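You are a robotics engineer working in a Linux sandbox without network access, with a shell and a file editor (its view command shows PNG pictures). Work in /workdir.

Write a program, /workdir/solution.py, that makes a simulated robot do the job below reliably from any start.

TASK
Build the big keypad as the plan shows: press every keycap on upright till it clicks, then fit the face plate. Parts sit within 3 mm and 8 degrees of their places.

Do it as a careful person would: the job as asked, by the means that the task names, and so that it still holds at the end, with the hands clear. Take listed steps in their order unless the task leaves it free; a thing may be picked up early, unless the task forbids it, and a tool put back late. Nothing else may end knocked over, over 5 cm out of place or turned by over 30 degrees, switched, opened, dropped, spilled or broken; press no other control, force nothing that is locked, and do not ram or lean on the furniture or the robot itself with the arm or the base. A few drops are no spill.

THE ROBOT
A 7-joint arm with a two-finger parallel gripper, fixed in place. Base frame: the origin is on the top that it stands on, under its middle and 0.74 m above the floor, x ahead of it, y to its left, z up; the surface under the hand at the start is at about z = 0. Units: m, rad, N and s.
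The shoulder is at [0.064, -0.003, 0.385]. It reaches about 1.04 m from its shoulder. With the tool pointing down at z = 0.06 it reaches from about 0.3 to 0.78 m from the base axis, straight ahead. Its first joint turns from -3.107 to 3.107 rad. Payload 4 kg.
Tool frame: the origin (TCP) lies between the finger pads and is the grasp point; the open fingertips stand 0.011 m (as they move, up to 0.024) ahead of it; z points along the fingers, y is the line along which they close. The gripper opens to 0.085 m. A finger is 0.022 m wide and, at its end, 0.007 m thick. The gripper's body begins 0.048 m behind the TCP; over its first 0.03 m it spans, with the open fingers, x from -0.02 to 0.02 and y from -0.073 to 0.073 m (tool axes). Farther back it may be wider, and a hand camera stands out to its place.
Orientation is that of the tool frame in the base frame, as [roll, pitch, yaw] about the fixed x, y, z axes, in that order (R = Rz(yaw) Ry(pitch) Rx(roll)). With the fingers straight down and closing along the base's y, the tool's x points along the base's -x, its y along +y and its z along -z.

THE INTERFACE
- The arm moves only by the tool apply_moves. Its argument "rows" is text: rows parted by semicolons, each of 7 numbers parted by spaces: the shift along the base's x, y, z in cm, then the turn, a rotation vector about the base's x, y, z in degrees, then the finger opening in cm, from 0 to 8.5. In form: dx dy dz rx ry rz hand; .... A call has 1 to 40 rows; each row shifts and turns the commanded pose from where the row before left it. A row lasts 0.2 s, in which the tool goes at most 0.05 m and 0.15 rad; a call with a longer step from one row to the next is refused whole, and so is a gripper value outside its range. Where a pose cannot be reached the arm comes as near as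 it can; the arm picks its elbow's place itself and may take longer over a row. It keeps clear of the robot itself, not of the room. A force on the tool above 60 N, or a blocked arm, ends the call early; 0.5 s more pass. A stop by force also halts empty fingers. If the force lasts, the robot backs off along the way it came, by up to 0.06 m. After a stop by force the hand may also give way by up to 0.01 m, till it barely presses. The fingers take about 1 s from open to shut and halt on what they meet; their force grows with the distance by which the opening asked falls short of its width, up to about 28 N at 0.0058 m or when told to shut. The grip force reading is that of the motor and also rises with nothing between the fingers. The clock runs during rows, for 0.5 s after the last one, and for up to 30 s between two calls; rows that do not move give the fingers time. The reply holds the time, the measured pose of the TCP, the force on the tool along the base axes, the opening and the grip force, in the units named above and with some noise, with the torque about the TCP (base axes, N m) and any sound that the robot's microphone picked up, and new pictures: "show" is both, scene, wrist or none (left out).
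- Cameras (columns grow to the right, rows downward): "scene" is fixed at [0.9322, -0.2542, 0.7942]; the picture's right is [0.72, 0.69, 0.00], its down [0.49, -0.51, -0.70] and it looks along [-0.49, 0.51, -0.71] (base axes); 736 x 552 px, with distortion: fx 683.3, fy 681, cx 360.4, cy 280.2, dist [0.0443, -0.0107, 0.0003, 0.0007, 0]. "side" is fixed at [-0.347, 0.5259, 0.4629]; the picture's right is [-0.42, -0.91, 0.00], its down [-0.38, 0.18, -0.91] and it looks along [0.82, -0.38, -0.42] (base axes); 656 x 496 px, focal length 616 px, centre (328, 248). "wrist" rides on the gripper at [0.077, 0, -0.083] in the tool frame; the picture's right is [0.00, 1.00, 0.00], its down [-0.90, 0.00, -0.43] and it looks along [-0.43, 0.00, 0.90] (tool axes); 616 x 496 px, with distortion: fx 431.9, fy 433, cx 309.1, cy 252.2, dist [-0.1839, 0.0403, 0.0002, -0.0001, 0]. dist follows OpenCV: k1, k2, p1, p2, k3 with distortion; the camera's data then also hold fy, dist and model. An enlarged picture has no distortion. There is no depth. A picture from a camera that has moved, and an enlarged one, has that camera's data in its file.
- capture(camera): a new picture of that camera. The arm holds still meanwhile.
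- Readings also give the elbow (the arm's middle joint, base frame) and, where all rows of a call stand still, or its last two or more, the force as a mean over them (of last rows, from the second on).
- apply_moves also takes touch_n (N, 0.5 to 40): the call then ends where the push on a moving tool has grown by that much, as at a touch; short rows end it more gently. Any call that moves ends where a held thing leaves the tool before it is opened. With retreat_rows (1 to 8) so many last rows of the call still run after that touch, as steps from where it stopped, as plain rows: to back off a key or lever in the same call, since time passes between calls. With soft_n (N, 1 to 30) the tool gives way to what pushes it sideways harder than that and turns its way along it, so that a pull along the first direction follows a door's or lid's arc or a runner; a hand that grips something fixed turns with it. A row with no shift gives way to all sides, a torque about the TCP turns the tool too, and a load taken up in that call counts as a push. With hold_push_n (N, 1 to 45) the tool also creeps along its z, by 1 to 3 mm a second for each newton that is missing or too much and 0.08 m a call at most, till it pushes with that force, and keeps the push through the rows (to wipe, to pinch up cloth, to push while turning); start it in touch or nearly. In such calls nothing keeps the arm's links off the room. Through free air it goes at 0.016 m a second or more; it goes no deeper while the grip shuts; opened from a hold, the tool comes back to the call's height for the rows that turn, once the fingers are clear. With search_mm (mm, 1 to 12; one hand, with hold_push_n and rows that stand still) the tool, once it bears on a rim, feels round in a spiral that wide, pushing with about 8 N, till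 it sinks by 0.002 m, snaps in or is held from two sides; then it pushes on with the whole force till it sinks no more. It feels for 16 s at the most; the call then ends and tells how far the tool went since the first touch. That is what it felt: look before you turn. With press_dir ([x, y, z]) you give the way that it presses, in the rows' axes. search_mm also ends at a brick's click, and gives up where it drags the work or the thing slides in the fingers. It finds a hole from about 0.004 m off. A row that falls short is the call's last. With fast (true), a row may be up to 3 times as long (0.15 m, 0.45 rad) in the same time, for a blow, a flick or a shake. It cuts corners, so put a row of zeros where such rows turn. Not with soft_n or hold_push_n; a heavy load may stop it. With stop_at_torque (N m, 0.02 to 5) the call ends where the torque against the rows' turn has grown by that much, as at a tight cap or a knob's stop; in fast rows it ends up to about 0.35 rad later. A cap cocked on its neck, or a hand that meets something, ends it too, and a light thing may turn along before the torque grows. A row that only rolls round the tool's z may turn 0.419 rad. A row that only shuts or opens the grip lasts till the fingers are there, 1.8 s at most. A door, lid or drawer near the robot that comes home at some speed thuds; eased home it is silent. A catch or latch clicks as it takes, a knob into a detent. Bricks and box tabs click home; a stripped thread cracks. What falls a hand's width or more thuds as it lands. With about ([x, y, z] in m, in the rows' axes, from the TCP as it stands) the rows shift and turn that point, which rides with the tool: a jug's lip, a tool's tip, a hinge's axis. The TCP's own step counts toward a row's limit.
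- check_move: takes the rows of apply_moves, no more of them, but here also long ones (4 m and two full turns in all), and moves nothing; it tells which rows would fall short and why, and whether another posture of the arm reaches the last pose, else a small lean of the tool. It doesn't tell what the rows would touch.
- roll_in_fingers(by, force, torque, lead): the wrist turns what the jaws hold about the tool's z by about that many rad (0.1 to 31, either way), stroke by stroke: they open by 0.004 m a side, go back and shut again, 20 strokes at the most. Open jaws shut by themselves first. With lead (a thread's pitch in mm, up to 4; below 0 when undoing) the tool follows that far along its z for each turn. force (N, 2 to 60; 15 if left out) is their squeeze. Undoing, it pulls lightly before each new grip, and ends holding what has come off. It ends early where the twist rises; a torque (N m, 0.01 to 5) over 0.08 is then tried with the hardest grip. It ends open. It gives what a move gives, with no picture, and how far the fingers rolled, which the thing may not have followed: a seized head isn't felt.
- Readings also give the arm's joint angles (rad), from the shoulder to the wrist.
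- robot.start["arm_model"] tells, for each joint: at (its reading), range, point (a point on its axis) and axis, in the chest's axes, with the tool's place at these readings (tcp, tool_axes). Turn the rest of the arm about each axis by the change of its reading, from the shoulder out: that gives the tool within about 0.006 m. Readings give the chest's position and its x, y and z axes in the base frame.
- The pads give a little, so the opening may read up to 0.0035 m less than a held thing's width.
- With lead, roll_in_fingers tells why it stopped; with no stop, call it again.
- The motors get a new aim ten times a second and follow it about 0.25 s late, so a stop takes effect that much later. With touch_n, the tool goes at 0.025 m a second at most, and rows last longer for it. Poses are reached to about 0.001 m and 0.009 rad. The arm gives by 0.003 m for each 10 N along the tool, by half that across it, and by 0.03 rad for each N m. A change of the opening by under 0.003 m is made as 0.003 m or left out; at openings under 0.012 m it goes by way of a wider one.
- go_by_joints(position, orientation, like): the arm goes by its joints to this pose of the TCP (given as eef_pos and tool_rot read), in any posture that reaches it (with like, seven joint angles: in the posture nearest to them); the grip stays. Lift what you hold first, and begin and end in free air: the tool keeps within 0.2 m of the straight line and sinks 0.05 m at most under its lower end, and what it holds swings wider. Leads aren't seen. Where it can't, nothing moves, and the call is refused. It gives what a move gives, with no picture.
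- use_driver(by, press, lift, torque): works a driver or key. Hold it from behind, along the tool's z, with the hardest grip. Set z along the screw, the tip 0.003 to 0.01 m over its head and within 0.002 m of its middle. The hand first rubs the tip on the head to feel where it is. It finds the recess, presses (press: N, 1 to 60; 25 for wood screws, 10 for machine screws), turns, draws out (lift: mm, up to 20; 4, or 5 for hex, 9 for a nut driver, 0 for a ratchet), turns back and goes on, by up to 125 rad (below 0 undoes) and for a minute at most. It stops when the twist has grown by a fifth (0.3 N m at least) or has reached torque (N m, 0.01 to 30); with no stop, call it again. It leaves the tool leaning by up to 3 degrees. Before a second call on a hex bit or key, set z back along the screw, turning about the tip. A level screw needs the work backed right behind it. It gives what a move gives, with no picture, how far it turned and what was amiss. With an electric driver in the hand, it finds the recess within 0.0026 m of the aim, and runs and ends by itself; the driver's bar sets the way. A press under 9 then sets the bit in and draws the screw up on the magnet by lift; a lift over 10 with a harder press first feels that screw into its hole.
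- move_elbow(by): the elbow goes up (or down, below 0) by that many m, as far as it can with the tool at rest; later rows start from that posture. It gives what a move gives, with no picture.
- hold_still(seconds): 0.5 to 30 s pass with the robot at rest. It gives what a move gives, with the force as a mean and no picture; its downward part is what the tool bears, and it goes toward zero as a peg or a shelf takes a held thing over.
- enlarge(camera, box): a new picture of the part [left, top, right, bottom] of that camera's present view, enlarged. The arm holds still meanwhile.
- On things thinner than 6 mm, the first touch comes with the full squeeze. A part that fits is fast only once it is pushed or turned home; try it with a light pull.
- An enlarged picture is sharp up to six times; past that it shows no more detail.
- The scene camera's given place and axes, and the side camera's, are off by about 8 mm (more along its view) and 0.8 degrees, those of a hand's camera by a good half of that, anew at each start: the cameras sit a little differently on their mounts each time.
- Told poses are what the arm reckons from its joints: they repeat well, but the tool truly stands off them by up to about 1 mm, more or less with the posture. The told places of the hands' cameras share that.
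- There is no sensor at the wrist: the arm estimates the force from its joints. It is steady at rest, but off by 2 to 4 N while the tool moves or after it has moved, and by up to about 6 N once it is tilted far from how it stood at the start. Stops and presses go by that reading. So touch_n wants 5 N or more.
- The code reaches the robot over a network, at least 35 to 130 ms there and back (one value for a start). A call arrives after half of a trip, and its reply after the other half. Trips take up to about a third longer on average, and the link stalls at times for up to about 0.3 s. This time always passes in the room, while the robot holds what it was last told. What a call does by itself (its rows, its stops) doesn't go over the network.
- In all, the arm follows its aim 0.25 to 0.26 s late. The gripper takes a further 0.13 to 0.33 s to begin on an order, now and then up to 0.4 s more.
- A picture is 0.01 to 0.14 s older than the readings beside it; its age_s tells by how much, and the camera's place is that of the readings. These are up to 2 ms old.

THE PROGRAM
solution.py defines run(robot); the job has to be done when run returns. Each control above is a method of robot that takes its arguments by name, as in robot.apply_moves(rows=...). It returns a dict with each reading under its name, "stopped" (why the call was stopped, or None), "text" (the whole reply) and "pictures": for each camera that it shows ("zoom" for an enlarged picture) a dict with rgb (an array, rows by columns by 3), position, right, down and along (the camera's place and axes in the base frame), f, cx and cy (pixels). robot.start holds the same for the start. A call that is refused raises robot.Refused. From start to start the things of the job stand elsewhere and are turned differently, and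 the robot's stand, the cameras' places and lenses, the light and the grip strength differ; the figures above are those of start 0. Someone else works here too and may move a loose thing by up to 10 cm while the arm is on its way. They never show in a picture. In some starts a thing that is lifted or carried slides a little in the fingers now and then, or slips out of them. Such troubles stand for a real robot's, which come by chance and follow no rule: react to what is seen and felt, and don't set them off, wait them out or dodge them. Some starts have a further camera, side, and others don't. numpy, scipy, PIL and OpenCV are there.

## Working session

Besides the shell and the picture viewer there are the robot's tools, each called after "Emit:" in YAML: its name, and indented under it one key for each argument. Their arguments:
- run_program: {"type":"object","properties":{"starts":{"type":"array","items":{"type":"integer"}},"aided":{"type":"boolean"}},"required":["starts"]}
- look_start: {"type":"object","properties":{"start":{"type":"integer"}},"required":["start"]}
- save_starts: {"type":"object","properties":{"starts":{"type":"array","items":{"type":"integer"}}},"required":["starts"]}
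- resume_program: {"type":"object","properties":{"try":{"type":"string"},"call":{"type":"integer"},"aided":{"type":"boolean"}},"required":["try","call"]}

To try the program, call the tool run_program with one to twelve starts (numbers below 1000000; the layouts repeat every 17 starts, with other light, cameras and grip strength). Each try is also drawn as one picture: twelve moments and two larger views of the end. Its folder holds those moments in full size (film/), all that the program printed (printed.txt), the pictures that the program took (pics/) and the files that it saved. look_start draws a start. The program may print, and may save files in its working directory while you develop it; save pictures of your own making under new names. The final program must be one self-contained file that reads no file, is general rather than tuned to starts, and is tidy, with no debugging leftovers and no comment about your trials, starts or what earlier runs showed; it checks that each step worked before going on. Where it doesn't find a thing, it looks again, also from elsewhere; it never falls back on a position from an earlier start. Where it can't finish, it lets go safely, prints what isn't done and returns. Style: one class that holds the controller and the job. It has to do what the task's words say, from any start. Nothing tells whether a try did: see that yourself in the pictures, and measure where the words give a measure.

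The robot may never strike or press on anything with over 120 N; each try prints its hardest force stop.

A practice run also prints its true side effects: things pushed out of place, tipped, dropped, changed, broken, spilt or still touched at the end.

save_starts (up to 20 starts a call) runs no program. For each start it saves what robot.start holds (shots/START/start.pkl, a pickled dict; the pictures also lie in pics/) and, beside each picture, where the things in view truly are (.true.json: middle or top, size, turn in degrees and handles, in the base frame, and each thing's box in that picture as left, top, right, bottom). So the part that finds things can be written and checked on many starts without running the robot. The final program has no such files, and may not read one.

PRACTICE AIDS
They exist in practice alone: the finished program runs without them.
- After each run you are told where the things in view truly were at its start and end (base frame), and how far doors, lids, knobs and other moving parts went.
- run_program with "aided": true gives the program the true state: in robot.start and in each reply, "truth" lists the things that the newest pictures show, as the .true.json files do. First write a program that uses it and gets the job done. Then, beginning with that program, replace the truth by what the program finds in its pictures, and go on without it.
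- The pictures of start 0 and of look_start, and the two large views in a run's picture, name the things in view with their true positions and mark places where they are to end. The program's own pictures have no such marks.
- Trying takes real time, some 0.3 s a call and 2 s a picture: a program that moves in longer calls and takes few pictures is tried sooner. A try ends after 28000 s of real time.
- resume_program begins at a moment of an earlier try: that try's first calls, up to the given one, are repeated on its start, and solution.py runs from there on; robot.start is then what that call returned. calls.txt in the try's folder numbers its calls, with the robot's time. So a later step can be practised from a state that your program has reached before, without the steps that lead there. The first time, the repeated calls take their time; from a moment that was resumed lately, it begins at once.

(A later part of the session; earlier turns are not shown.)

```bash
cd /workdir; sed -n 75,330p runs/009_start0/printed.txt | cut -c1-260
```

```text
  slip_onto_stem(4 <-2.4 -0.5 16.9|88.2 -0.2 178.0>) #122-124 t187 -> False
      #130 apply_moves {'touch_n': 6} pos [0.3919, 0.043, 0.0299] F [-0.9, -2.2, 1.8] w 0.0282 heard None went None stop: stopped in row 21: the force on the tool changed by as much as was asked; the commanded pose now lies on the r
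    put_down_here() #128-133 t200 -> None
  set_aside(4 <-2.4 -0.5 16.9|88.2 -0.2 178.0>) #125-133 t200 -> None
press_on(4 <0.3 0.3 13.2|90.0 -0.2 179.9>) #96-133 t200 -> False
  approach([..96] 0.038) #133-135 t208 -> plan(side 0 lean 0 depth 10.5 cost 0.07)
  measure_key(view 2 <210.1 239.6 20.4|84.4 0.0 0.0> [0 1 2 3 4 5]) #136-136 t208 -> <209.5 239.4 20.5|84.6 0.1 0.2>
  grasp(plan(side 0 lean 0 depth 10.5 cost 0.07) <209.5 239.4 20.5|84.6 0.0 0.0> 0.028) #136-140 t215 -> <0.0 -0.6 13.4|-0.2 -0.2 179.8>
pick_key(2) #133-140 t215 -> <0.0 -0.6 13.4|-0.2 -0.2 179.8>
  track_board(view) #143-143 t219 -> True
      BOARD <450.0 270.5 29.1|0.6 0.0 0.0>
    measure_key(view 2 <427.4 292.6 84.0|1.0 -0.0 0.1> [0 1 2 4]) #144-144 t219 -> <426.1 291.8 82.6|1.5 0.7 0.1>
  measure_held_key(2 <0.0 -0.6 13.4|-0.2 -0.2 179.8>) #143-144 t219 -> <-1.3 0.2 14.7|-0.7 -0.9 179.8>
      #146 apply_moves {'touch_n': 11} pos [0.4294, 0.2923, 0.0698] F [1.3, -0.6, 1.0] w 0.0282 heard None went None stop: stopped in row 8: the force on the tool changed by as much as was asked; the commanded pose now lies on the ro
  slip_onto_stem(2 <-1.3 0.2 14.7|-0.7 -0.9 179.8>) #144-146 t224 -> False
  track_board(view) #150-150 t226 -> True
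      BOARD <450.1 270.5 29.1|0.6 0.0 0.0>
    measure_key(view 2 <429.0 292.4 84.3|0.5 -0.0 0.1> [0 1 2 4]) #151-151 t226 -> <429.4 292.4 84.2|0.7 -0.0 0.1>
  measure_held_key(2 <-1.3 0.2 14.7|-0.7 -0.9 179.8>) #150-151 t226 -> <-0.9 0.2 14.8|-1.0 -0.9 179.8>
      #153 apply_moves {'touch_n': 11} pos [0.429, 0.2923, 0.0662] F [0.3, -1.1, 1.5] w 0.0282 heard None went None stop: stopped in row 9: the force on the tool changed by as much as was asked; the commanded pose now lies on the ro
  slip_onto_stem(2 <-0.9 0.2 14.8|-1.0 -0.9 179.8>) #151-153 t231 -> True
      #158 apply_moves {'touch_n': 6} pos [0.4288, 0.2925, 0.0747] F [0.6, -2.1, 2.9] w 0.0 heard None went None stop: stopped in row 7: the force on the tool changed by as much as was asked; the commanded pose now lies on the ro
      #159 apply_moves {'hold_push_n': 28} pos [0.4286, 0.2927, 0.0733] F [-5.4, -7.4, 27.0] w 0.0 heard snap went None stop: None
  press_home(2) #155-160 t241 -> True
press_on(2 <0.0 -0.6 13.4|-0.2 -0.2 179.8>) #140-160 t241 -> True
  approach([..124] 0.038) #160-162 t250 -> plan(side 1 lean 0 depth 10.5 cost 0.08)
  measure_key(view 3 <622.2 194.6 22.1|-6.8 0.0 0.0> [0 1 2 3 4 5]) #163-163 t250 -> <620.8 195.8 20.2|-6.9 0.1 0.1>
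  grasp(plan(side 1 lean 0 depth 10.5 cost 0.08) <620.8 195.8 20.2|-6.9 0.0 0.0> 0.028) #163-167 t258 -> <-0.2 -1.0 13.3|90.0 0.1 179.9>
pick_key(3) #160-167 t258 -> <-0.2 -1.0 13.3|90.0 0.1 179.9>
  track_board(view) #170-170 t261 -> True
      BOARD <449.8 270.1 29.1|0.5 0.0 0.0>
    measure_key(view 3 <471.0 291.9 84.2|0.7 -0.3 -0.1> [0 1 2 3]) #171-171 t261 -> <472.2 288.6 79.8|1.6 -0.3 -3.0>
  measure_held_key(3 <-0.2 -1.0 13.3|90.0 0.1 179.9>) #170-171 t261 -> <-3.5 0.2 17.7|89.1 0.1 177.0>
      #173 apply_moves {'touch_n': 11} pos [0.4711, 0.295, 0.072] F [-0.1, -2.1, 1.9] w 0.0282 heard None went None stop: stopped in row 9: the force on the tool changed by as much as was asked; the commanded pose now lies on the ro
  slip_onto_stem(3 <-3.5 0.2 17.7|89.1 0.1 177.0>) #171-173 t266 -> False
  track_board(view) #177-177 t268 -> True
      BOARD <449.9 270.4 29.1|0.5 0.0 0.0>
    measure_key(view 3 <470.1 292.1 84.2|0.1 -0.2 -0.1> [0 1 2 3]) #178-178 t268 -> <470.4 292.3 84.0|0.2 -0.2 -0.3>
  measure_held_key(3 <-3.5 0.2 17.7|89.1 0.1 177.0>) #177-178 t268 -> <-3.3 0.4 18.0|89.0 0.1 176.7>
      #180 apply_moves {'touch_n': 11} pos [0.4708, 0.2954, 0.072] F [0.6, -2.4, 2.7] w 0.0282 heard None went None stop: stopped in row 9: the force on the tool changed by as much as was asked; the commanded pose now lies on the ro
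  slip_onto_stem(3 <-3.3 0.4 18.0|89.0 0.1 176.7>) #178-180 t272 -> True
  press_home(3) #182-186 t281 -> False
press_on(3 <-0.2 -1.0 13.3|90.0 0.1 179.9>) #167-186 t281 -> False
take_stock(view) #189-189 t285 -> None
  STOCK Clear:0.18<150.7 239.6 22.0|-3.8 0.0 0.0> Cancel:0.18<741.5 194.7 20.9|-2.8 0.0 0.0> 5:0.10<801.1 195.1 21.6|93.3 0.0 0.0> 7:0.10<92.8 240.3 25.1|8.8 0.0 0.0> 1:0.10<149.7 310.8 21.1|-87.7 0.0 0.0> 9:0.10<532.6 101.1 16.6|0.9 0.0 0.0> 8:0.10<681.6 194.
take_stock(view) #192-192 t290 -> None
  STOCK Clear:0.18<150.7 239.6 22.0|-3.8 0.0 0.0> Cancel:0.18<741.5 194.7 20.9|-2.8 0.0 0.0> 5:0.10<801.1 195.1 21.6|93.3 0.0 0.0> 7:0.10<92.8 240.3 25.1|8.8 0.0 0.0> 1:0.10<149.7 310.8 21.1|-87.7 0.0 0.0> 6:0.10<614.1 102.1 16.0|1.2 0.0 0.0> 9:0.10<532.6 101.
      #193 move_elbow {'by': -0.056352828827893386} pos [0.5416, 0.3133, 0.2062] F [-0.9, -0.8, 1.7] w 0.0851 heard None went None stop: None
take_stock(view) #196-196 t297 -> None
  STOCK Clear:0.18<150.7 239.6 22.0|-3.8 0.0 0.0> Cancel:0.18<741.5 194.7 20.9|-2.8 0.0 0.0> Confirm:0.18<452.2 100.2 19.4|1.5 0.0 0.0> 9:0.10<531.4 101.0 16.2|1.1 0.0 0.0> 4:0.10<393.5 43.5 17.2|-0.8 0.0 0.0> 6:0.10<612.1 103.7 16.3|1.0 0.0 0.0> 5:0.10<801.1 
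take_stock(view) #199-199 t303 -> None
  STOCK Clear:0.18<150.7 239.6 22.0|-3.8 0.0 0.0> Cancel:0.18<741.5 194.7 20.9|-2.8 0.0 0.0> Confirm:0.18<452.2 100.2 19.4|1.5 0.0 0.0> 9:0.10<531.4 101.0 16.2|1.1 0.0 0.0> 4:0.10<393.5 43.5 17.2|-0.8 0.0 0.0> 6:0.10<612.1 103.7 16.3|1.0 0.0 0.0> 5:0.10<801.1 
take_stock(view) #202-202 t308 -> None
  STOCK Cancel:0.19<741.6 194.4 19.8|-2.8 0.0 0.0> Clear:0.18<150.7 239.6 22.0|-3.8 0.0 0.0> Confirm:0.18<452.2 100.2 19.4|1.5 0.0 0.0> 9:0.10<531.4 101.0 16.2|1.1 0.0 0.0> 4:0.10<393.5 43.5 17.2|-0.8 0.0 0.0> 6:0.10<612.1 103.7 16.3|1.0 0.0 0.0> 5:0.10<801.2 
take_stock(view) #205-205 t314 -> None
  STOCK Cancel:0.19<741.6 194.4 19.8|-2.8 0.0 0.0> Clear:0.18<150.7 239.6 22.0|-3.8 0.0 0.0> Confirm:0.18<451.4 102.6 17.3|1.4 0.0 0.0> 9:0.10<531.4 101.0 16.2|1.1 0.0 0.0> 4:0.10<393.5 43.5 17.2|-0.8 0.0 0.0> 6:0.10<612.1 103.7 16.3|1.0 0.0 0.0> 5:0.10<801.2 
take_stock(view) #208-208 t318 -> None
  STOCK Cancel:0.19<741.6 194.4 19.8|-2.8 0.0 0.0> Clear:0.18<150.7 239.6 22.0|-3.8 0.0 0.0> Confirm:0.18<451.4 102.6 17.3|1.4 0.0 0.0> 9:0.10<531.4 101.0 16.2|1.1 0.0 0.0> 4:0.10<393.5 43.5 17.2|-0.8 0.0 0.0> 6:0.10<612.1 103.7 16.3|1.0 0.0 0.0> 5:0.10<801.2 
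take_stock(view) #211-211 t323 -> None
  STOCK Cancel:0.19<741.6 194.4 19.8|-2.8 0.0 0.0> Clear:0.18<150.7 239.6 22.0|-3.8 0.0 0.0> Confirm:0.18<451.4 102.6 17.3|1.4 0.0 0.0> 9:0.10<531.4 101.0 16.2|1.1 0.0 0.0> 4:0.10<393.5 43.5 17.2|-0.8 0.0 0.0> 6:0.10<612.1 103.7 16.3|1.0 0.0 0.0> 5:0.10<801.2 
take_stock(view) #214-214 t327 -> None
  STOCK Cancel:0.19<741.6 194.4 19.8|-2.8 0.0 0.0> Clear:0.18<150.7 239.6 22.0|-3.8 0.0 0.0> Confirm:0.18<451.4 102.6 17.3|1.4 0.0 0.0> 9:0.10<531.4 101.0 16.2|1.1 0.0 0.0> 4:0.10<393.5 43.5 17.2|-0.8 0.0 0.0> 6:0.10<612.1 103.7 16.3|1.0 0.0 0.0> 5:0.10<801.2 
take_stock(view) #217-217 t332 -> None
  STOCK Cancel:0.19<741.6 194.4 19.8|-2.8 0.0 0.0> Clear:0.18<150.7 239.6 22.0|-3.8 0.0 0.0> Confirm:0.18<451.4 102.6 17.3|1.4 0.0 0.0> 9:0.10<531.4 101.0 16.2|1.1 0.0 0.0> 4:0.10<393.5 43.5 17.2|-0.8 0.0 0.0> 6:0.10<612.1 103.7 16.3|1.0 0.0 0.0> 5:0.10<801.2 
take_stock(view) #220-220 t339 -> None
  STOCK Cancel:0.19<741.6 194.4 19.8|-2.8 0.0 0.0> Clear:0.18<150.7 239.6 22.0|-3.8 0.0 0.0> Confirm:0.18<451.4 102.6 17.3|1.4 0.0 0.0> 9:0.10<531.4 101.0 16.2|1.1 0.0 0.0> 7:0.10<90.9 242.0 24.4|8.5 0.0 0.0> 4:0.10<393.5 43.5 17.2|-0.8 0.0 0.0> 6:0.10<612.1 1
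take_stock(view) #223-223 t347 -> None
  STOCK Cancel:0.19<741.6 194.4 19.8|-2.8 0.0 0.0> Clear:0.18<150.7 239.6 22.0|-3.8 0.0 0.0> Confirm:0.18<451.4 102.6 17.3|1.4 0.0 0.0> 9:0.10<531.4 101.0 16.2|1.1 0.0 0.0> 7:0.10<90.9 242.0 24.4|8.5 0.0 0.0> 4:0.10<393.5 43.5 17.2|-0.8 0.0 0.0> 6:0.10<612.1 1
take_stock(view) #226-226 t352 -> None
  STOCK Cancel:0.19<741.6 194.4 19.8|-2.8 0.0 0.0> Clear:0.18<150.7 239.6 22.0|-3.8 0.0 0.0> Confirm:0.18<451.4 102.6 17.3|1.4 0.0 0.0> 9:0.10<531.4 101.0 16.2|1.1 0.0 0.0> 7:0.10<90.9 242.0 24.4|8.5 0.0 0.0> 4:0.10<393.5 43.5 17.2|-0.8 0.0 0.0> 6:0.10<612.1 1
take_stock(view) #229-229 t356 -> None
  STOCK Cancel:0.19<741.6 194.4 19.8|-2.8 0.0 0.0> Clear:0.18<150.7 239.6 22.0|-3.8 0.0 0.0> Confirm:0.18<451.4 102.6 17.3|1.4 0.0 0.0> 9:0.10<531.4 101.0 16.2|1.1 0.0 0.0> 7:0.10<90.9 242.0 24.4|8.5 0.0 0.0> 4:0.10<393.5 43.5 17.2|-0.8 0.0 0.0> 6:0.10<612.1 1
take_stock(view) #232-232 t361 -> None
  STOCK Cancel:0.19<741.6 194.4 19.8|-2.8 0.0 0.0> Clear:0.18<150.7 239.6 22.0|-3.8 0.0 0.0> Confirm:0.18<451.4 102.6 17.3|1.4 0.0 0.0> 4:0.10<393.3 43.2 16.4|-0.9 0.0 0.0> 9:0.10<531.4 101.0 16.2|1.1 0.0 0.0> 7:0.10<90.9 242.0 24.4|8.5 0.0 0.0> 6:0.10<612.1 1
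take_stock(view) #235-235 t366 -> None
  STOCK Cancel:0.19<741.6 194.4 19.8|-2.8 0.0 0.0> Clear:0.19<151.1 237.6 20.1|-4.0 0.0 0.0> Confirm:0.18<451.4 102.6 17.3|1.4 0.0 0.0> 4:0.10<393.3 43.2 16.4|-0.9 0.0 0.0> 9:0.10<531.4 101.0 16.2|1.1 0.0 0.0> 7:0.10<90.9 242.0 24.4|8.5 0.0 0.0> 6:0.10<612.1 1
take_stock(view) #238-238 t371 -> None
  STOCK Cancel:0.19<741.6 194.4 19.8|-2.8 0.0 0.0> Clear:0.19<151.1 237.6 20.1|-4.0 0.0 0.0> Confirm:0.18<451.4 102.6 17.3|1.4 0.0 0.0> 4:0.10<393.3 43.2 16.4|-0.9 0.0 0.0> 9:0.10<531.4 101.0 16.2|1.1 0.0 0.0> 7:0.10<90.9 242.0 24.4|8.5 0.0 0.0> 6:0.10<612.1 1
take_stock(view) #241-241 t377 -> None
  STOCK Cancel:0.19<741.6 194.4 19.8|-2.8 0.0 0.0> Clear:0.19<151.1 237.6 20.1|-4.0 0.0 0.0> Confirm:0.18<451.4 102.6 17.3|1.4 0.0 0.0> 4:0.10<393.3 43.2 16.4|-0.9 0.0 0.0> 9:0.10<531.4 101.0 16.2|1.1 0.0 0.0> 6:0.10<612.1 103.7 16.3|1.0 0.0 0.0> 5:0.10<801.1 
take_stock(view) #244-244 t380 -> None
  STOCK Cancel:0.19<741.6 194.4 19.8|-2.8 0.0 0.0> Clear:0.19<151.1 237.6 20.1|-4.0 0.0 0.0> Confirm:0.18<451.4 102.6 17.3|1.4 0.0 0.0> 4:0.10<393.3 43.2 16.4|-0.9 0.0 0.0> 9:0.10<531.4 101.0 16.2|1.1 0.0 0.0> 6:0.10<612.1 103.7 16.3|1.0 0.0 0.0> 5:0.10<801.1 
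take_stock(view) #247-247 t385 -> None
  STOCK Cancel:0.19<741.6 194.4 19.8|-2.8 0.0 0.0> Clear:0.19<151.1 237.6 20.1|-4.0 0.0 0.0> Confirm:0.18<450.9 97.9 18.3|1.3 0.0 0.0> 4:0.10<393.3 43.2 16.4|-0.9 0.0 0.0> 9:0.10<531.4 101.0 16.2|1.1 0.0 0.0> 6:0.10<612.1 103.7 16.3|1.0 0.0 0.0> 5:0.10<801.1 1
take_stock(view) #250-250 t389 -> None
  STOCK Cancel:0.19<741.6 194.4 19.8|-2.8 0.0 0.0> Clear:0.19<151.1 237.6 20.1|-4.0 0.0 0.0> Confirm:0.18<450.9 97.9 18.3|1.3 0.0 0.0> 4:0.10<393.3 43.2 16.4|-0.9 0.0 0.0> 9:0.10<531.4 101.0 16.2|1.1 0.0 0.0> 6:0.10<612.1 103.7 16.3|1.0 0.0 0.0> 5:0.10<801.1 1
take_stock(view) #253-253 t394 -> None
  STOCK Cancel:0.19<741.6 194.4 19.8|-2.8 0.0 0.0> Clear:0.19<151.1 237.6 20.1|-4.0 0.0 0.0> Confirm:0.18<450.9 97.9 18.3|1.3 0.0 0.0> 4:0.10<393.3 43.2 16.4|-0.9 0.0 0.0> 9:0.10<531.4 101.0 16.2|1.1 0.0 0.0> 6:0.10<612.1 103.7 16.3|1.0 0.0 0.0> 5:0.10<801.1 1
take_stock(view) #256-256 t401 -> None
  STOCK Cancel:0.19<741.6 194.4 19.8|-2.8 0.0 0.0> Clear:0.19<150.2 239.9 21.4|-4.1 0.0 0.0> Confirm:0.18<450.9 97.9 18.3|1.3 0.0 0.0> 4:0.10<393.3 43.2 16.4|-0.9 0.0 0.0> 9:0.10<531.4 101.0 16.2|1.1 0.0 0.0> 6:0.10<612.1 103.7 16.3|1.0 0.0 0.0> 5:0.10<801.1 1
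take_stock(view) #259-259 t408 -> None
  STOCK Cancel:0.19<741.6 194.4 19.8|-2.8 0.0 0.0> Clear:0.19<150.2 239.9 21.4|-4.1 0.0 0.0> Confirm:0.18<450.9 97.9 18.3|1.3 0.0 0.0> 4:0.10<393.3 43.2 16.4|-0.9 0.0 0.0> 9:0.10<531.4 101.0 16.2|1.1 0.0 0.0> 6:0.10<612.1 103.7 16.3|1.0 0.0 0.0> 5:0.10<801.1 1
  approach([..84] 0.038) #259-261 t418 -> plan(side 1 lean 0 depth 10.5 cost 0.09)
  measure_key(view Cancel <741.6 194.4 19.8|-2.8 0.0 0.0> [0 1 2 3 4 5]) #262-262 t418 -> <740.7 194.5 20.3|-2.8 0.1 -0.2>
  grasp(plan(side 1 lean 0 depth 10.5 cost 0.09) <740.7 194.5 20.3|-2.8 0.0 0.0> 0.028) #262-266 t425 -> <-0.3 -0.0 13.0|90.2 -0.1 179.8>
pick_key(Cancel) #259-266 t425 -> <-0.3 -0.0 13.0|90.2 -0.1 179.8>
  track_board(view) #269-269 t428 -> True
      BOARD <449.8 269.6 29.1|0.7 0.0 0.0>
    measure_key(view Cancel <512.7 291.9 84.2|0.2 0.4 -0.0> [0 1 2 3]) #270-270 t428 -> <512.6 289.8 80.6|1.0 0.4 -2.0>
  measure_held_key(Cancel <-0.3 -0.0 13.0|90.2 -0.1 179.8>) #269-270 t428 -> <-2.5 -0.1 16.6|89.4 -0.1 177.8>
      #272 apply_moves {'touch_n': 11} pos [0.5132, 0.2954, 0.0718] F [1.1, -1.1, 1.9] w 0.0282 heard None went None stop: stopped in row 8: the force on the tool changed by as much as was asked; the commanded pose now lies on the ro
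  slip_onto_stem(Cancel <-2.5 -0.1 16.6|89.4 -0.1 177.8>) #270-272 t433 -> False
  track_board(view) #276-276 t435 -> True
      BOARD <449.9 269.5 29.1|0.6 0.0 0.0>
    measure_key(view Cancel <512.1 293.0 84.7|0.5 -0.3 0.0> [0 1 2 3]) #277-277 t435 -> None
  measure_held_key(Cancel <-2.5 -0.1 16.6|89.4 -0.1 177.8>) #276-277 t435 -> None
      #280 apply_moves {'touch_n': 6} pos [0.5123, 0.2942, 0.0715] F [2.4, -1.7, 1.7] w 0.0282 heard None went None stop: stopped in row 9: the force on the tool changed by as much as was asked; the commanded pose now lies on the ro
    put_down_here() #278-283 t442 -> None
  set_aside(Cancel <-2.5 -0.1 16.6|89.4 -0.1 177.8>) #277-283 t442 -> None
press_on(Cancel <-0.3 -0.0 13.0|90.2 -0.1 179.8>) #266-283 t442 -> False
take_stock(view) #286-286 t446 -> None
  STOCK Clear:0.19<150.2 239.9 21.4|-4.1 0.0 0.0> Confirm:0.18<450.9 97.9 18.3|1.3 0.0 0.0> 4:0.10<393.3 43.2 16.4|-0.9 0.0 0.0> 9:0.10<531.4 101.0 16.2|1.1 0.0 0.0> 6:0.10<612.1 103.7 16.3|1.0 0.0 0.0> 5:0.10<801.1 194.9 21.1|93.0 0.0 0.0> 1:0.10<149.3 310.4 
take_stock(view) #289-289 t451 -> None
  STOCK Clear:0.19<150.2 239.9 21.4|-4.1 0.0 0.0> Confirm:0.18<450.9 97.9 18.3|1.3 0.0 0.0> 4:0.10<393.3 43.2 16.4|-0.9 0.0 0.0> 9:0.10<531.4 101.0 16.2|1.1 0.0 0.0> 6:0.10<612.1 103.7 16.3|1.0 0.0 0.0> 5:0.10<801.1 194.9 21.1|93.0 0.0 0.0> 1:0.10<149.3 310.4 
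take_stock(view) #292-292 t456 -> None
  STOCK Clear:0.19<150.2 239.9 21.4|-4.1 0.0 0.0> Confirm:0.18<452.2 100.0 19.7|1.4 0.0 0.0> 4:0.10<393.3 43.2 16.4|-0.9 0.0 0.0> 9:0.10<531.4 101.0 16.2|1.1 0.0 0.0> 6:0.10<612.1 103.7 16.3|1.0 0.0 0.0> 5:0.10<801.1 194.9 21.1|93.0 0.0 0.0> 1:0.10<149.3 310.4
take_stock(view) #295-295 t461 -> None
  STOCK Clear:0.19<150.2 239.9 21.4|-4.1 0.0 0.0> Confirm:0.18<452.2 100.0 19.7|1.4 0.0 0.0> 4:0.10<393.3 43.2 16.4|-0.9 0.0 0.0> 9:0.10<531.4 101.0 16.2|1.1 0.0 0.0> 6:0.10<612.1 103.7 16.3|1.0 0.0 0.0> 5:0.10<801.1 194.9 21.1|93.0 0.0 0.0> 1:0.10<149.3 310.4
take_stock(view) #298-298 t467 -> None
  STOCK Clear:0.19<150.2 239.9 21.4|-4.1 0.0 0.0> Confirm:0.18<452.2 100.0 19.7|1.4 0.0 0.0> 4:0.10<393.3 43.2 16.4|-0.9 0.0 0.0> 9:0.10<531.4 101.0 16.2|1.1 0.0 0.0> 6:0.10<612.1 103.7 16.3|1.0 0.0 0.0> 5:0.10<801.1 194.9 21.1|93.0 0.0 0.0> 1:0.10<149.3 310.4
take_stock(view) #301-301 t470 -> None
  STOCK Clear:0.19<150.2 239.9 21.4|-4.1 0.0 0.0> Confirm:0.18<452.2 100.0 19.7|1.4 0.0 0.0> 4:0.10<393.3 43.2 16.4|-0.9 0.0 0.0> 9:0.10<531.4 101.0 16.2|1.1 0.0 0.0> 5:0.10<799.3 194.6 20.2|92.8 0.0 0.0> 6:0.10<612.1 103.7 16.3|1.0 0.0 0.0> 1:0.10<149.3 310.4
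< truncated lines 123-141 >
...9:0.10<531.4 101.0 16.2|1.1 0.0 0.0> 5:0.10<799.3 194.6 20.2|92.8 0.0 0.0> 1:0.10<149.3 310.4
take_stock(view) #332-332 t521 -> None
  STOCK Clear:0.19<150.2 239.9 21.4|-4.1 0.0 0.0> Confirm:0.18<452.2 100.0 19.7|1.4 0.0 0.0> 4:0.10<391.9 42.3 17.5|-0.9 0.0 0.0> 6:0.10<610.6 103.5 14.7|1.1 0.0 0.0> 9:0.10<531.4 101.0 16.2|1.1 0.0 0.0> 5:0.10<799.3 194.6 20.2|92.8 0.0 0.0> 1:0.10<149.3 310.4
take_stock(view) #335-335 t527 -> None
  STOCK Clear:0.19<150.2 239.9 21.4|-4.1 0.0 0.0> Confirm:0.18<452.2 100.0 19.7|1.4 0.0 0.0> 4:0.10<391.9 42.3 17.5|-0.9 0.0 0.0> 6:0.10<610.6 103.5 14.7|1.1 0.0 0.0> 9:0.10<531.4 101.0 16.2|1.1 0.0 0.0> 5:0.10<799.3 194.6 20.2|92.8 0.0 0.0> 1:0.10<149.3 310.4
take_stock(view) #338-338 t531 -> None
  STOCK Clear:0.19<150.2 239.9 21.4|-4.1 0.0 0.0> Confirm:0.18<452.2 100.0 19.7|1.4 0.0 0.0> 4:0.10<391.9 42.3 17.5|-0.9 0.0 0.0> 6:0.10<610.6 103.5 14.7|1.1 0.0 0.0> 9:0.10<531.4 101.0 16.2|1.1 0.0 0.0> 5:0.10<799.3 194.6 20.2|92.8 0.0 0.0> 1:0.10<149.3 310.4
take_stock(view) #341-341 t536 -> None
  STOCK Clear:0.19<150.2 239.9 21.4|-4.1 0.0 0.0> Confirm:0.18<452.2 100.0 19.7|1.4 0.0 0.0> 4:0.10<391.9 42.3 17.5|-0.9 0.0 0.0> 6:0.10<610.6 103.5 14.7|1.1 0.0 0.0> 9:0.10<531.4 101.0 16.2|1.1 0.0 0.0> 5:0.10<799.3 194.6 20.2|92.8 0.0 0.0> 1:0.10<149.3 310.4
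take_stock(view) #344-344 t540 -> None
  STOCK Clear:0.19<150.2 239.9 21.4|-4.1 0.0 0.0> Confirm:0.18<452.2 100.0 19.7|1.4 0.0 0.0> 4:0.10<391.9 42.3 17.5|-0.9 0.0 0.0> 6:0.10<610.6 103.5 14.7|1.1 0.0 0.0> 9:0.10<531.4 101.0 16.2|1.1 0.0 0.0> 5:0.10<799.3 194.6 20.2|92.8 0.0 0.0> 1:0.10<149.3 310.4
take_stock(view) #347-347 t544 -> None
  STOCK Clear:0.19<150.2 239.9 21.4|-4.1 0.0 0.0> Confirm:0.18<452.2 100.0 19.7|1.4 0.0 0.0> 4:0.10<391.9 42.3 17.5|-0.9 0.0 0.0> 6:0.10<610.6 103.5 14.7|1.1 0.0 0.0> 9:0.10<531.4 101.0 16.2|1.1 0.0 0.0> 5:0.10<799.3 194.6 20.2|92.8 0.0 0.0> 7:0.10<91.5 238.7 
take_stock(view) #350-350 t550 -> None
  STOCK Clear:0.19<150.2 239.9 21.4|-4.1 0.0 0.0> Confirm:0.18<452.2 100.0 19.7|1.4 0.0 0.0> 4:0.10<391.9 42.3 17.5|-0.9 0.0 0.0> 6:0.10<610.6 103.5 14.7|1.1 0.0 0.0> 9:0.10<531.4 101.0 16.2|1.1 0.0 0.0> 5:0.10<799.3 194.6 20.2|92.8 0.0 0.0> 7:0.10<91.5 238.7 
take_stock(view) #353-353 t554 -> None
  STOCK Clear:0.19<150.2 239.9 21.4|-4.1 0.0 0.0> Confirm:0.18<452.2 100.0 19.7|1.4 0.0 0.0> 4:0.10<391.9 42.3 17.5|-0.9 0.0 0.0> 6:0.10<610.6 103.5 14.7|1.1 0.0 0.0> 9:0.10<531.4 101.0 16.2|1.1 0.0 0.0> 5:0.10<799.3 194.6 20.2|92.8 0.0 0.0> 7:0.10<91.5 238.7 
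take_stock(view) #356-356 t561 -> None
  STOCK Clear:0.19<150.2 239.9 21.4|-4.1 0.0 0.0> Confirm:0.18<452.2 100.0 19.7|1.4 0.0 0.0> 4:0.10<391.9 42.3 17.5|-0.9 0.0 0.0> 6:0.10<610.6 103.5 14.7|1.1 0.0 0.0> 9:0.10<531.4 101.0 16.2|1.1 0.0 0.0> 5:0.10<799.3 194.6 20.2|92.8 0.0 0.0> 7:0.10<91.5 238.7 
  approach([..124] 0.038) #356-358 t570 -> plan(side 1 lean 0 depth 10.5 cost 0.10)
  measure_key(view 4 <391.9 42.3 17.5|-0.9 0.0 0.0> [0 1 2 3 4 5]) #359-359 t570 -> <391.6 44.0 16.2|-0.9 -0.0 0.1>
  grasp(plan(side 1 lean 0 depth 10.5 cost 0.10) <391.6 44.0 16.2|-0.9 0.0 0.0> 0.028) #359-365 t580 -> <-0.6 0.2 12.2|89.8 0.1 179.8>
pick_key(4) #356-365 t580 -> <-0.6 0.2 12.2|89.8 0.1 179.8>
  track_board(view) #368-368 t582 -> True
      BOARD <449.4 270.9 29.1|0.6 0.0 0.0>
    measure_key(view 4 <386.5 249.2 83.7|0.6 -0.1 0.3> [0 1 2 3]) #369-369 t582 -> <386.5 246.2 80.2|1.6 -0.1 -1.7>
  measure_held_key(4 <-0.6 0.2 12.2|89.8 0.1 179.8>) #368-369 t582 -> <-3.6 0.2 15.7|88.7 0.1 177.8>
      #371 apply_moves {'touch_n': 11} pos [0.3875, 0.2537, 0.0707] F [1.0, 0.5, 3.1] w 0.0282 heard None went None stop: stopped in row 9: the force on the tool changed by as much as was asked; the commanded pose now lies on the ro
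  slip_onto_stem(4 <-3.6 0.2 15.7|88.7 0.1 177.8>) #369-371 t587 -> False
  track_board(view) #375-375 t589 -> True
      BOARD <449.8 271.0 29.1|0.6 0.0 0.0>
    measure_key(view 4 <387.6 249.9 84.5|0.4 0.1 -0.1> [0 1 2 3]) #376-376 t589 -> <387.6 250.4 84.5|0.7 0.1 -0.0>
  measure_held_key(4 <-3.6 0.2 15.7|88.7 0.1 177.8>) #375-376 t589 -> <-3.1 0.2 15.7|88.4 0.1 177.8>
      #378 apply_moves {'touch_n': 11} pos [0.3865, 0.2529, 0.0707] F [0.6, -2.2, 1.6] w 0.0282 heard None went None stop: stopped in row 8: the force on the tool changed by as much as was asked; the commanded pose now lies on the ro
  slip_onto_stem(4 <-3.1 0.2 15.7|88.4 0.1 177.8>) #376-378 t594 -> False
  track_board(view) #382-382 t596 -> True
      BOARD <449.5 271.0 29.1|0.6 0.0 0.0>
    measure_key(view 4 <386.6 250.3 85.7|0.7 0.1 -0.0> [0 1 2 3]) #383-383 t596 -> <386.6 250.1 85.5|0.7 0.1 -0.1>
  measure_held_key(4 <-3.1 0.2 15.7|88.4 0.1 177.8>) #382-383 t596 -> <-3.3 0.2 15.8|88.4 0.1 177.7>
      #385 apply_moves {'touch_n': 11} pos [0.3876, 0.2536, 0.0708] F [1.6, -0.8, 3.9] w 0.0282 heard None went None stop: stopped in row 7: the force on the tool changed by as much as was asked; the commanded pose now lies on the ro
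  slip_onto_stem(4 <-3.3 0.2 15.8|88.4 0.1 177.7>) #383-385 t600 -> False
  track_board(view) #389-389 t602 -> True
      BOARD <449.5 270.9 29.1|0.6 0.0 0.0>
    measure_key(view 4 <386.2 250.2 83.7|0.7 0.1 -0.1> [0 1 2 3]) #390-390 t602 -> <386.2 249.9 84.0|0.8 0.1 -0.1>
  measure_held_key(4 <-3.3 0.2 15.8|88.4 0.1 177.7>) #389-390 t602 -> <-3.5 0.2 15.6|88.3 0.1 177.8>
      #392 apply_moves {'touch_n': 11} pos [0.3876, 0.2531, 0.0709] F [-1.7, 0.1, 0.5] w 0.0282 heard None went None stop: stopped in row 8: the force on the tool changed by as much as was asked; the commanded pose now lies on the ro
  slip_onto_stem(4 <-3.5 0.2 15.6|88.3 0.1 177.8>) #390-392 t607 -> False
      #398 apply_moves {'touch_n': 6} pos [0.3922, 0.0428, 0.0288] F [0.7, -0.6, 2.5] w 0.0282 heard None went None stop: stopped in row 20: the force on the tool changed by as much as was asked; the commanded pose now lies on the r
    put_down_here() #396-401 t620 -> None
  set_aside(4 <-3.5 0.2 15.6|88.3 0.1 177.8>) #393-401 t620 -> None
press_on(4 <-0.6 0.2 12.2|89.8 0.1 179.8>) #365-401 t620 -> False
take_stock(view) #404-404 t624 -> None
  STOCK Clear:0.19<150.2 239.9 21.4|-4.1 0.0 0.0> Confirm:0.18<452.2 100.0 19.7|1.4 0.0 0.0> 4:0.10<392.6 42.6 17.4|-0.5 0.0 0.0> 6:0.10<610.6 103.5 14.7|1.1 0.0 0.0> 9:0.10<531.4 101.0 16.2|1.1 0.0 0.0> 5:0.10<799.3 194.6 20.2|92.8 0.0 0.0> 7:0.10<91.5 238.7 
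take_stock(view) #407-407 t627 -> None
  STOCK Clear:0.19<150.2 239.9 21.4|-4.1 0.0 0.0> Confirm:0.18<452.2 100.0 19.7|1.4 0.0 0.0> 4:0.10<392.1 41.6 17.3|-0.8 0.0 0.0> 6:0.10<610.6 103.5 14.7|1.1 0.0 0.0> 9:0.10<531.4 101.0 16.2|1.1 0.0 0.0> 5:0.10<799.3 194.6 20.2|92.8 0.0 0.0> 7:0.10<91.5 238.7 
take_stock(view) #410-410 t631 -> None
  STOCK Clear:0.19<150.2 239.9 21.4|-4.1 0.0 0.0> Confirm:0.18<452.2 100.0 19.7|1.4 0.0 0.0> 4:0.10<392.1 41.6 17.3|-0.8 0.0 0.0> 6:0.10<610.6 103.5 14.7|1.1 0.0 0.0> 9:0.10<531.4 101.0 16.2|1.1 0.0 0.0> 5:0.10<799.3 194.6 20.2|92.8 0.0 0.0> 7:0.10<91.5 238.7 
take_stock(view) #413-413 t636 -> None
  STOCK Clear:0.19<150.2 239.9 21.4|-4.1 0.0 0.0> Confirm:0.18<452.2 100.0 19.7|1.4 0.0 0.0> 4:0.10<392.1 41.6 17.3|-0.8 0.0 0.0> 6:0.10<610.6 103.5 14.7|1.1 0.0 0.0> 9:0.10<531.4 101.0 16.2|1.1 0.0 0.0> 5:0.10<799.3 194.6 20.2|92.8 0.0 0.0> 7:0.10<91.5 238.7 
take_stock(view) #416-416 t639 -> None
  STOCK Clear:0.19<150.2 239.9 21.4|-4.1 0.0 0.0> Confirm:0.18<452.2 100.0 19.7|1.4 0.0 0.0> 4:0.10<392.1 41.6 17.3|-0.8 0.0 0.0> 6:0.10<610.6 103.5 14.7|1.1 0.0 0.0> 9:0.10<531.4 101.0 16.2|1.1 0.0 0.0> 5:0.10<799.3 194.6 20.2|92.8 0.0 0.0> 7:0.10<91.5 238.7 
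take_stock(view) #419-419 t643 -> None
  STOCK Clear:0.19<150.2 239.9 21.4|-4.1 0.0 0.0> Confirm:0.18<452.2 100.0 19.7|1.4 0.0 0.0> 4:0.10<392.1 41.6 17.3|-0.8 0.0 0.0> 6:0.10<610.6 103.5 14.7|1.1 0.0 0.0> 9:0.10<531.4 101.0 16.2|1.1 0.0 0.0> 5:0.10<799.3 194.6 20.2|92.8 0.0 0.0> 7:0.10<91.5 238.7 
take_stock(view) #422-422 t649 -> None
  STOCK Clear:0.19<150.2 239.9 21.4|-4.1 0.0 0.0> Confirm:0.18<452.2 100.0 19.7|1.4 0.0 0.0> 4:0.10<392.1 41.6 17.3|-0.8 0.0 0.0> 6:0.10<610.6 103.5 14.7|1.1 0.0 0.0> 9:0.10<531.4 101.0 16.2|1.1 0.0 0.0> 5:0.10<799.3 194.6 20.2|92.8 0.0 0.0> 7:0.10<91.5 238.7 
take_stock(view) #425-425 t653 -> None
  STOCK Clear:0.19<150.2 239.9 21.4|-4.1 0.0 0.0> Confirm:0.18<452.2 100.0 19.7|1.4 0.0 0.0> 4:0.10<392.1 41.6 17.3|-0.8 0.0 0.0> 6:0.10<610.6 103.5 14.7|1.1 0.0 0.0> 9:0.10<531.4 101.0 16.2|1.1 0.0 0.0> 5:0.10<799.3 194.6 20.2|92.8 0.0 0.0> 7:0.10<91.5 238.7 
take_stock(view) #428-428 t659 -> None
  STOCK Clear:0.19<150.2 239.9 21.4|-4.1 0.0 0.0> Confirm:0.18<452.2 100.0 19.7|1.4 0.0 0.0> 4:0.10<392.1 41.6 17.3|-0.8 0.0 0.0> 6:0.10<610.6 103.5 14.7|1.1 0.0 0.0> 9:0.10<531.4 101.0 16.2|1.1 0.0 0.0> 5:0.10<799.3 194.6 20.2|92.8 0.0 0.0> 7:0.10<91.5 238.7 
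take_stock(view) #431-431 t665 -> None
  STOCK Clear:0.19<150.2 239.9 21.4|-4.1 0.0 0.0> Confirm:0.18<452.2 100.0 19.7|1.4 0.0 0.0> 4:0.10<392.1 41.6 17.3|-0.8 0.0 0.0> 6:0.10<610.6 103.5 14.7|1.1 0.0 0.0> 9:0.10<531.4 101.0 16.2|1.1 0.0 0.0> 5:0.10<799.3 194.6 20.2|92.8 0.0 0.0> 7:0.10<91.5 238.7 
take_stock(view) #434-434 t673 -> None
  STOCK Clear:0.19<150.2 239.9 21.4|-4.1 0.0 0.0> Confirm:0.18<452.2 100.0 19.7|1.4 0.0 0.0> 4:0.10<392.1 41.6 17.3|-0.8 0.0 0.0> 6:0.10<610.6 103.5 14.7|1.1 0.0 0.0> 9:0.10<531.4 101.0 16.2|1.1 0.0 0.0> 5:0.10<799.3 194.6 20.2|92.8 0.0 0.0> 7:0.10<91.5 238.7 
take_stock(view) #437-437 t676 -> None
  STOCK Clear:0.19<150.2 239.9 21.4|-4.1 0.0 0.0> Confirm:0.18<452.2 100.0 19.7|1.4 0.0 0.0> 4:0.10<392.1 41.6 17.3|-0.8 0.0 0.0> 6:0.10<610.6 103.5 14.7|1.1 0.0 0.0> 9:0.10<531.4 101.0 16.2|1.1 0.0 0.0> 5:0.10<799.3 194.6 20.2|92.8 0.0 0.0> 7:0.10<91.5 238.7 
take_stock(view) #440-440 t682 -> None
  STOCK Clear:0.19<150.2 239.9 21.4|-4.1 0.0 0.0> Confirm:0.18<452.2 100.0 19.7|1.4 0.0 0.0> 4:0.10<392.1 41.6 17.3|-0.8 0.0 0.0> 6:0.10<610.6 103.5 14.7|1.1 0.0 0.0> 9:0.10<531.4 101.0 16.2|1.1 0.0 0.0> 5:0.10<799.3 194.6 20.2|92.8 0.0 0.0> 7:0.10<91.5 238.7 
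take_stock(view) #443-443 t685 -> None
  STOCK Clear:0.19<150.2 239.9 21.4|-4.1 0.0 0.0> Confirm:0.18<452.2 100.0 19.7|1.4 0.0 0.0> 4:0.10<392.1 41.6 17.3|-0.8 0.0 0.0> 6:0.10<610.6 103.5 14.7|1.1 0.0 0.0> 9:0.10<531.4 101.0 16.2|1.1 0.0 0.0> 5:0.10<799.3 194.6 20.2|92.8 0.0 0.0> 7:0.10<91.5 238.7 
take_stock(view) #446-446 t688 -> None
  STOCK Clear:0.19<150.2 239.9 21.4|-4.1 0.0 0.0> Confirm:0.18<452.2 100.0 19.7|1.4 0.0 0.0> 4:0.10<392.1 41.6 17.3|-0.8 0.0 0.0> 6:0.10<610.6 103.5 14.7|1.1 0.0 0.0> 9:0.10<531.4 101.0 16.2|1.1 0.0 0.0> 5:0.10<799.3 194.6 20.2|92.8 0.0 0.0> 7:0.10<91.5 238.7 
take_stock(view) #449-449 t693 -> None
  STOCK Clear:0.19<150.2 239.9 21.4|-4.1 0.0 0.0> Confirm:0.18<452.2 100.0 19.7|1.4 0.0 0.0> 4:0.10<392.1 41.6 17.3|-0.8 0.0 0.0> 6:0.10<610.6 103.5 14.7|1.1 0.0 0.0> 9:0.10<531.4 101.0 16.2|1.1 0.0 0.0> 5:0.10<799.3 194.6 20.2|92.8 0.0 0.0> 7:0.10<91.5 238.7 
take_stock(view) #452-452 t697 -> None
  STOCK Clear:0.19<150.2 239.9 21.4|-4.1 0.0 0.0> Confirm:0.18<452.2 100.0 19.7|1.4 0.0 0.0> 4:0.10<392.1 41.6 17.3|-0.8 0.0 0.0> 6:0.10<610.6 103.5 14.7|1.1 0.0 0.0> 9:0.10<531.4 101.0 16.2|1.1 0.0 0.0> 5:0.10<799.3 194.6 20.2|92.8 0.0 0.0> 7:0.10<91.5 238.7 
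take_stock(view) #455-455 t701 -> None
  STOCK Clear:0.19<150.2 239.9 21.4|-4.1 0.0 0.0> Confirm:0.18<452.2 100.0 19.7|1.4 0.0 0.0> 4:0.10<392.1 41.6 17.3|-0.8 0.0 0.0> 6:0.10<610.6 103.5 14.7|1.1 0.0 0.0> 9:0.10<531.4 101.0 16.2|1.1 0.0 0.0> 5:0.10<799.3 194.6 20.2|92.8 0.0 0.0> 7:0.10<91.5 238.7 
take_stock(view) #458-458 t707 -> None
  STOCK Clear:0.19<150.2 239.9 21.4|-4.1 0.0 0.0> Confirm:0.18<452.2 100.0 19.7|1.4 0.0 0.0> 4:0.10<392.1 41.6 17.3|-0.8 0.0 0.0> 6:0.10<610.6 103.5 14.7|1.1 0.0 0.0> 9:0.10<531.4 101.0 16.2|1.1 0.0 0.0> 5:0.10<799.3 194.6 20.2|92.8 0.0 0.0> 7:0.10<91.5 238.7 
take_stock(view) #461-461 t711 -> None
  STOCK Clear:0.19<150.2 239.9 21.4|-4.1 0.0 0.0> Confirm:0.18<452.2 100.0 19.7|1.4 0.0 0.0> 4:0.10<392.1 41.6 17.3|-0.8 0.0 0.0> 6:0.10<610.6 103.5 14.7|1.1 0.0 0.0> 9:0.10<531.4 101.0 16.2|1.1 0.0 0.0> 5:0.10<799.3 194.6 20.2|92.8 0.0 0.0> 7:0.10<91.5 238.7 
take_stock(view) #464-464 t716 -> None
  STOCK Clear:0.19<150.2 239.9 21.4|-4.1 0.0 0.0> Confirm:0.18<452.2 100.0 19.7|1.4 0.0 0.0> 4:0.10<392.1 41.6 17.3|-0.8 0.0 0.0> 6:0.10<610.6 103.5 14.7|1.1 0.0 0.0> 9:0.10<531.4 101.0 16.2|1.1 0.0 0.0> 5:0.10<799.3 194.6 20.2|92.8 0.0 0.0> 7:0.10<91.5 238.7 
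take_stock(view) #467-467 t723 -> None
  STOCK Clear:0.19<150.2 239.9 21.4|-4.1 0.0 0.0> Confirm:0.18<452.2 100.0 19.7|1.4 0.0 0.0> 4:0.10<392.1 41.6 17.3|-0.8 0.0 0.0> 6:0.10<610.6 103.5 14.7|1.1 0.0 0.0> 9:0.10<531.4 101.0 16.2|1.1 0.0 0.0> 5:0.10<799.3 194.6 20.2|92.8 0.0 0.0> 1:0.10<149.6 311.5
take_stock(view) #470-470 t730 -> None
  STOCK Clear:0.19<150.2 239.9 21.4|-4.1 0.0 0.0> Confirm:0.18<452.2 100.0 19.7|1.4 0.0 0.0> 4:0.10<392.1 41.6 17.3|-0.8 0.0 0.0> 6:0.10<610.6 103.5 14.7|1.1 0.0 0.0> 9:0.10<531.4 101.0 16.2|1.1 0.0 0.0> 5:0.10<799.3 194.6 20.2|92.8 0.0 0.0> 1:0.10<149.6 311.5
take_stock(view) #473-473 t734 -> None
  STOCK Clear:0.19<150.2 239.9 21.4|-4.1 0.0 0.0> Confirm:0.18<452.2 100.0 19.7|1.4 0.0 0.0> 4:0.10<392.1 41.6 17.3|-0.8 0.0 0.0> 6:0.10<610.6 103.5 14.7|1.1 0.0 0.0> 9:0.10<531.4 101.0 16.2|1.1 0.0 0.0> 5:0.10<799.3 194.6 20.2|92.8 0.0 0.0> 1:0.10<149.6 311.5
  approach([..124] 0.038) #473-475 t744 -> plan(side 1 lean 0 depth 10.5 cost 0.10)
  measure_key(view 4 <392.1 41.6 17.3|-0.8 0.0 0.0> [0 1 2 3 4 5]) #476-476 t744 -> <392.0 42.8 16.2|-0.7 0.0 0.1>
  grasp(plan(side 1 lean 0 depth 10.5 cost 0.10) <392.0 42.8 16.2|-0.7 0.0 0.0> 0.028) #476-480 t751 -> <-0.0 -0.2 12.9|89.8 -0.5 -180.0>
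pick_key(4) #473-480 t751 -> <-0.0 -0.2 12.9|89.8 -0.5 -180.0>
  track_board(view) #483-483 t754 -> True
      BOARD <449.3 271.1 29.1|0.6 0.0 0.0>
    measure_key(view 4 <386.3 250.3 84.1|0.5 0.2 -0.1> [0 1 2 3]) #484-484 t754 -> <386.6 247.4 80.5|1.4 0.2 -2.5>
  measure_held_key(4 <-0.0 -0.2 12.9|89.8 -0.5 -180.0>) #483-484 t754 -> <-2.8 0.1 16.6|88.9 -0.5 177.6>
      #486 apply_moves {'touch_n': 11} pos [0.3864, 0.253, 0.0711] F [2.0, -1.2, 0.9] w 0.0282 heard None went None stop: stopped in row 8: the force on the tool changed by as much as was asked; the commanded pose now lies on the ro
  slip_onto_stem(4 <-2.8 0.1 16.6|88.9 -0.5 177.6>) #484-486 t758 -> False
  track_board(view) #490-490 t760 -> True
      BOARD <449.5 270.6 29.1|0.7 0.0 0.0>
    measure_key(view 4 <386.5 250.9 84.6|1.0 0.1 0.1> [0 1 2 3]) #491-491 t760 -> None
  measure_held_key(4 <-2.8 0.1 16.6|88.9 -0.5 177.6>) #490-491 t760 -> None
      #496 apply_moves {'touch_n': 6} pos [0.3919, 0.0426, 0.0295] F [0.8, -1.4, 1.9] w 0.0282 heard None went None stop: stopped in row 20: the force on the tool changed by as much as was asked; the commanded pose now lies on the r
    put_down_here() #494-499 t773 -> None
  set_aside(4 <-2.8 0.1 16.6|88.9 -0.5 177.6>) #491-499 t773 -> None
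```

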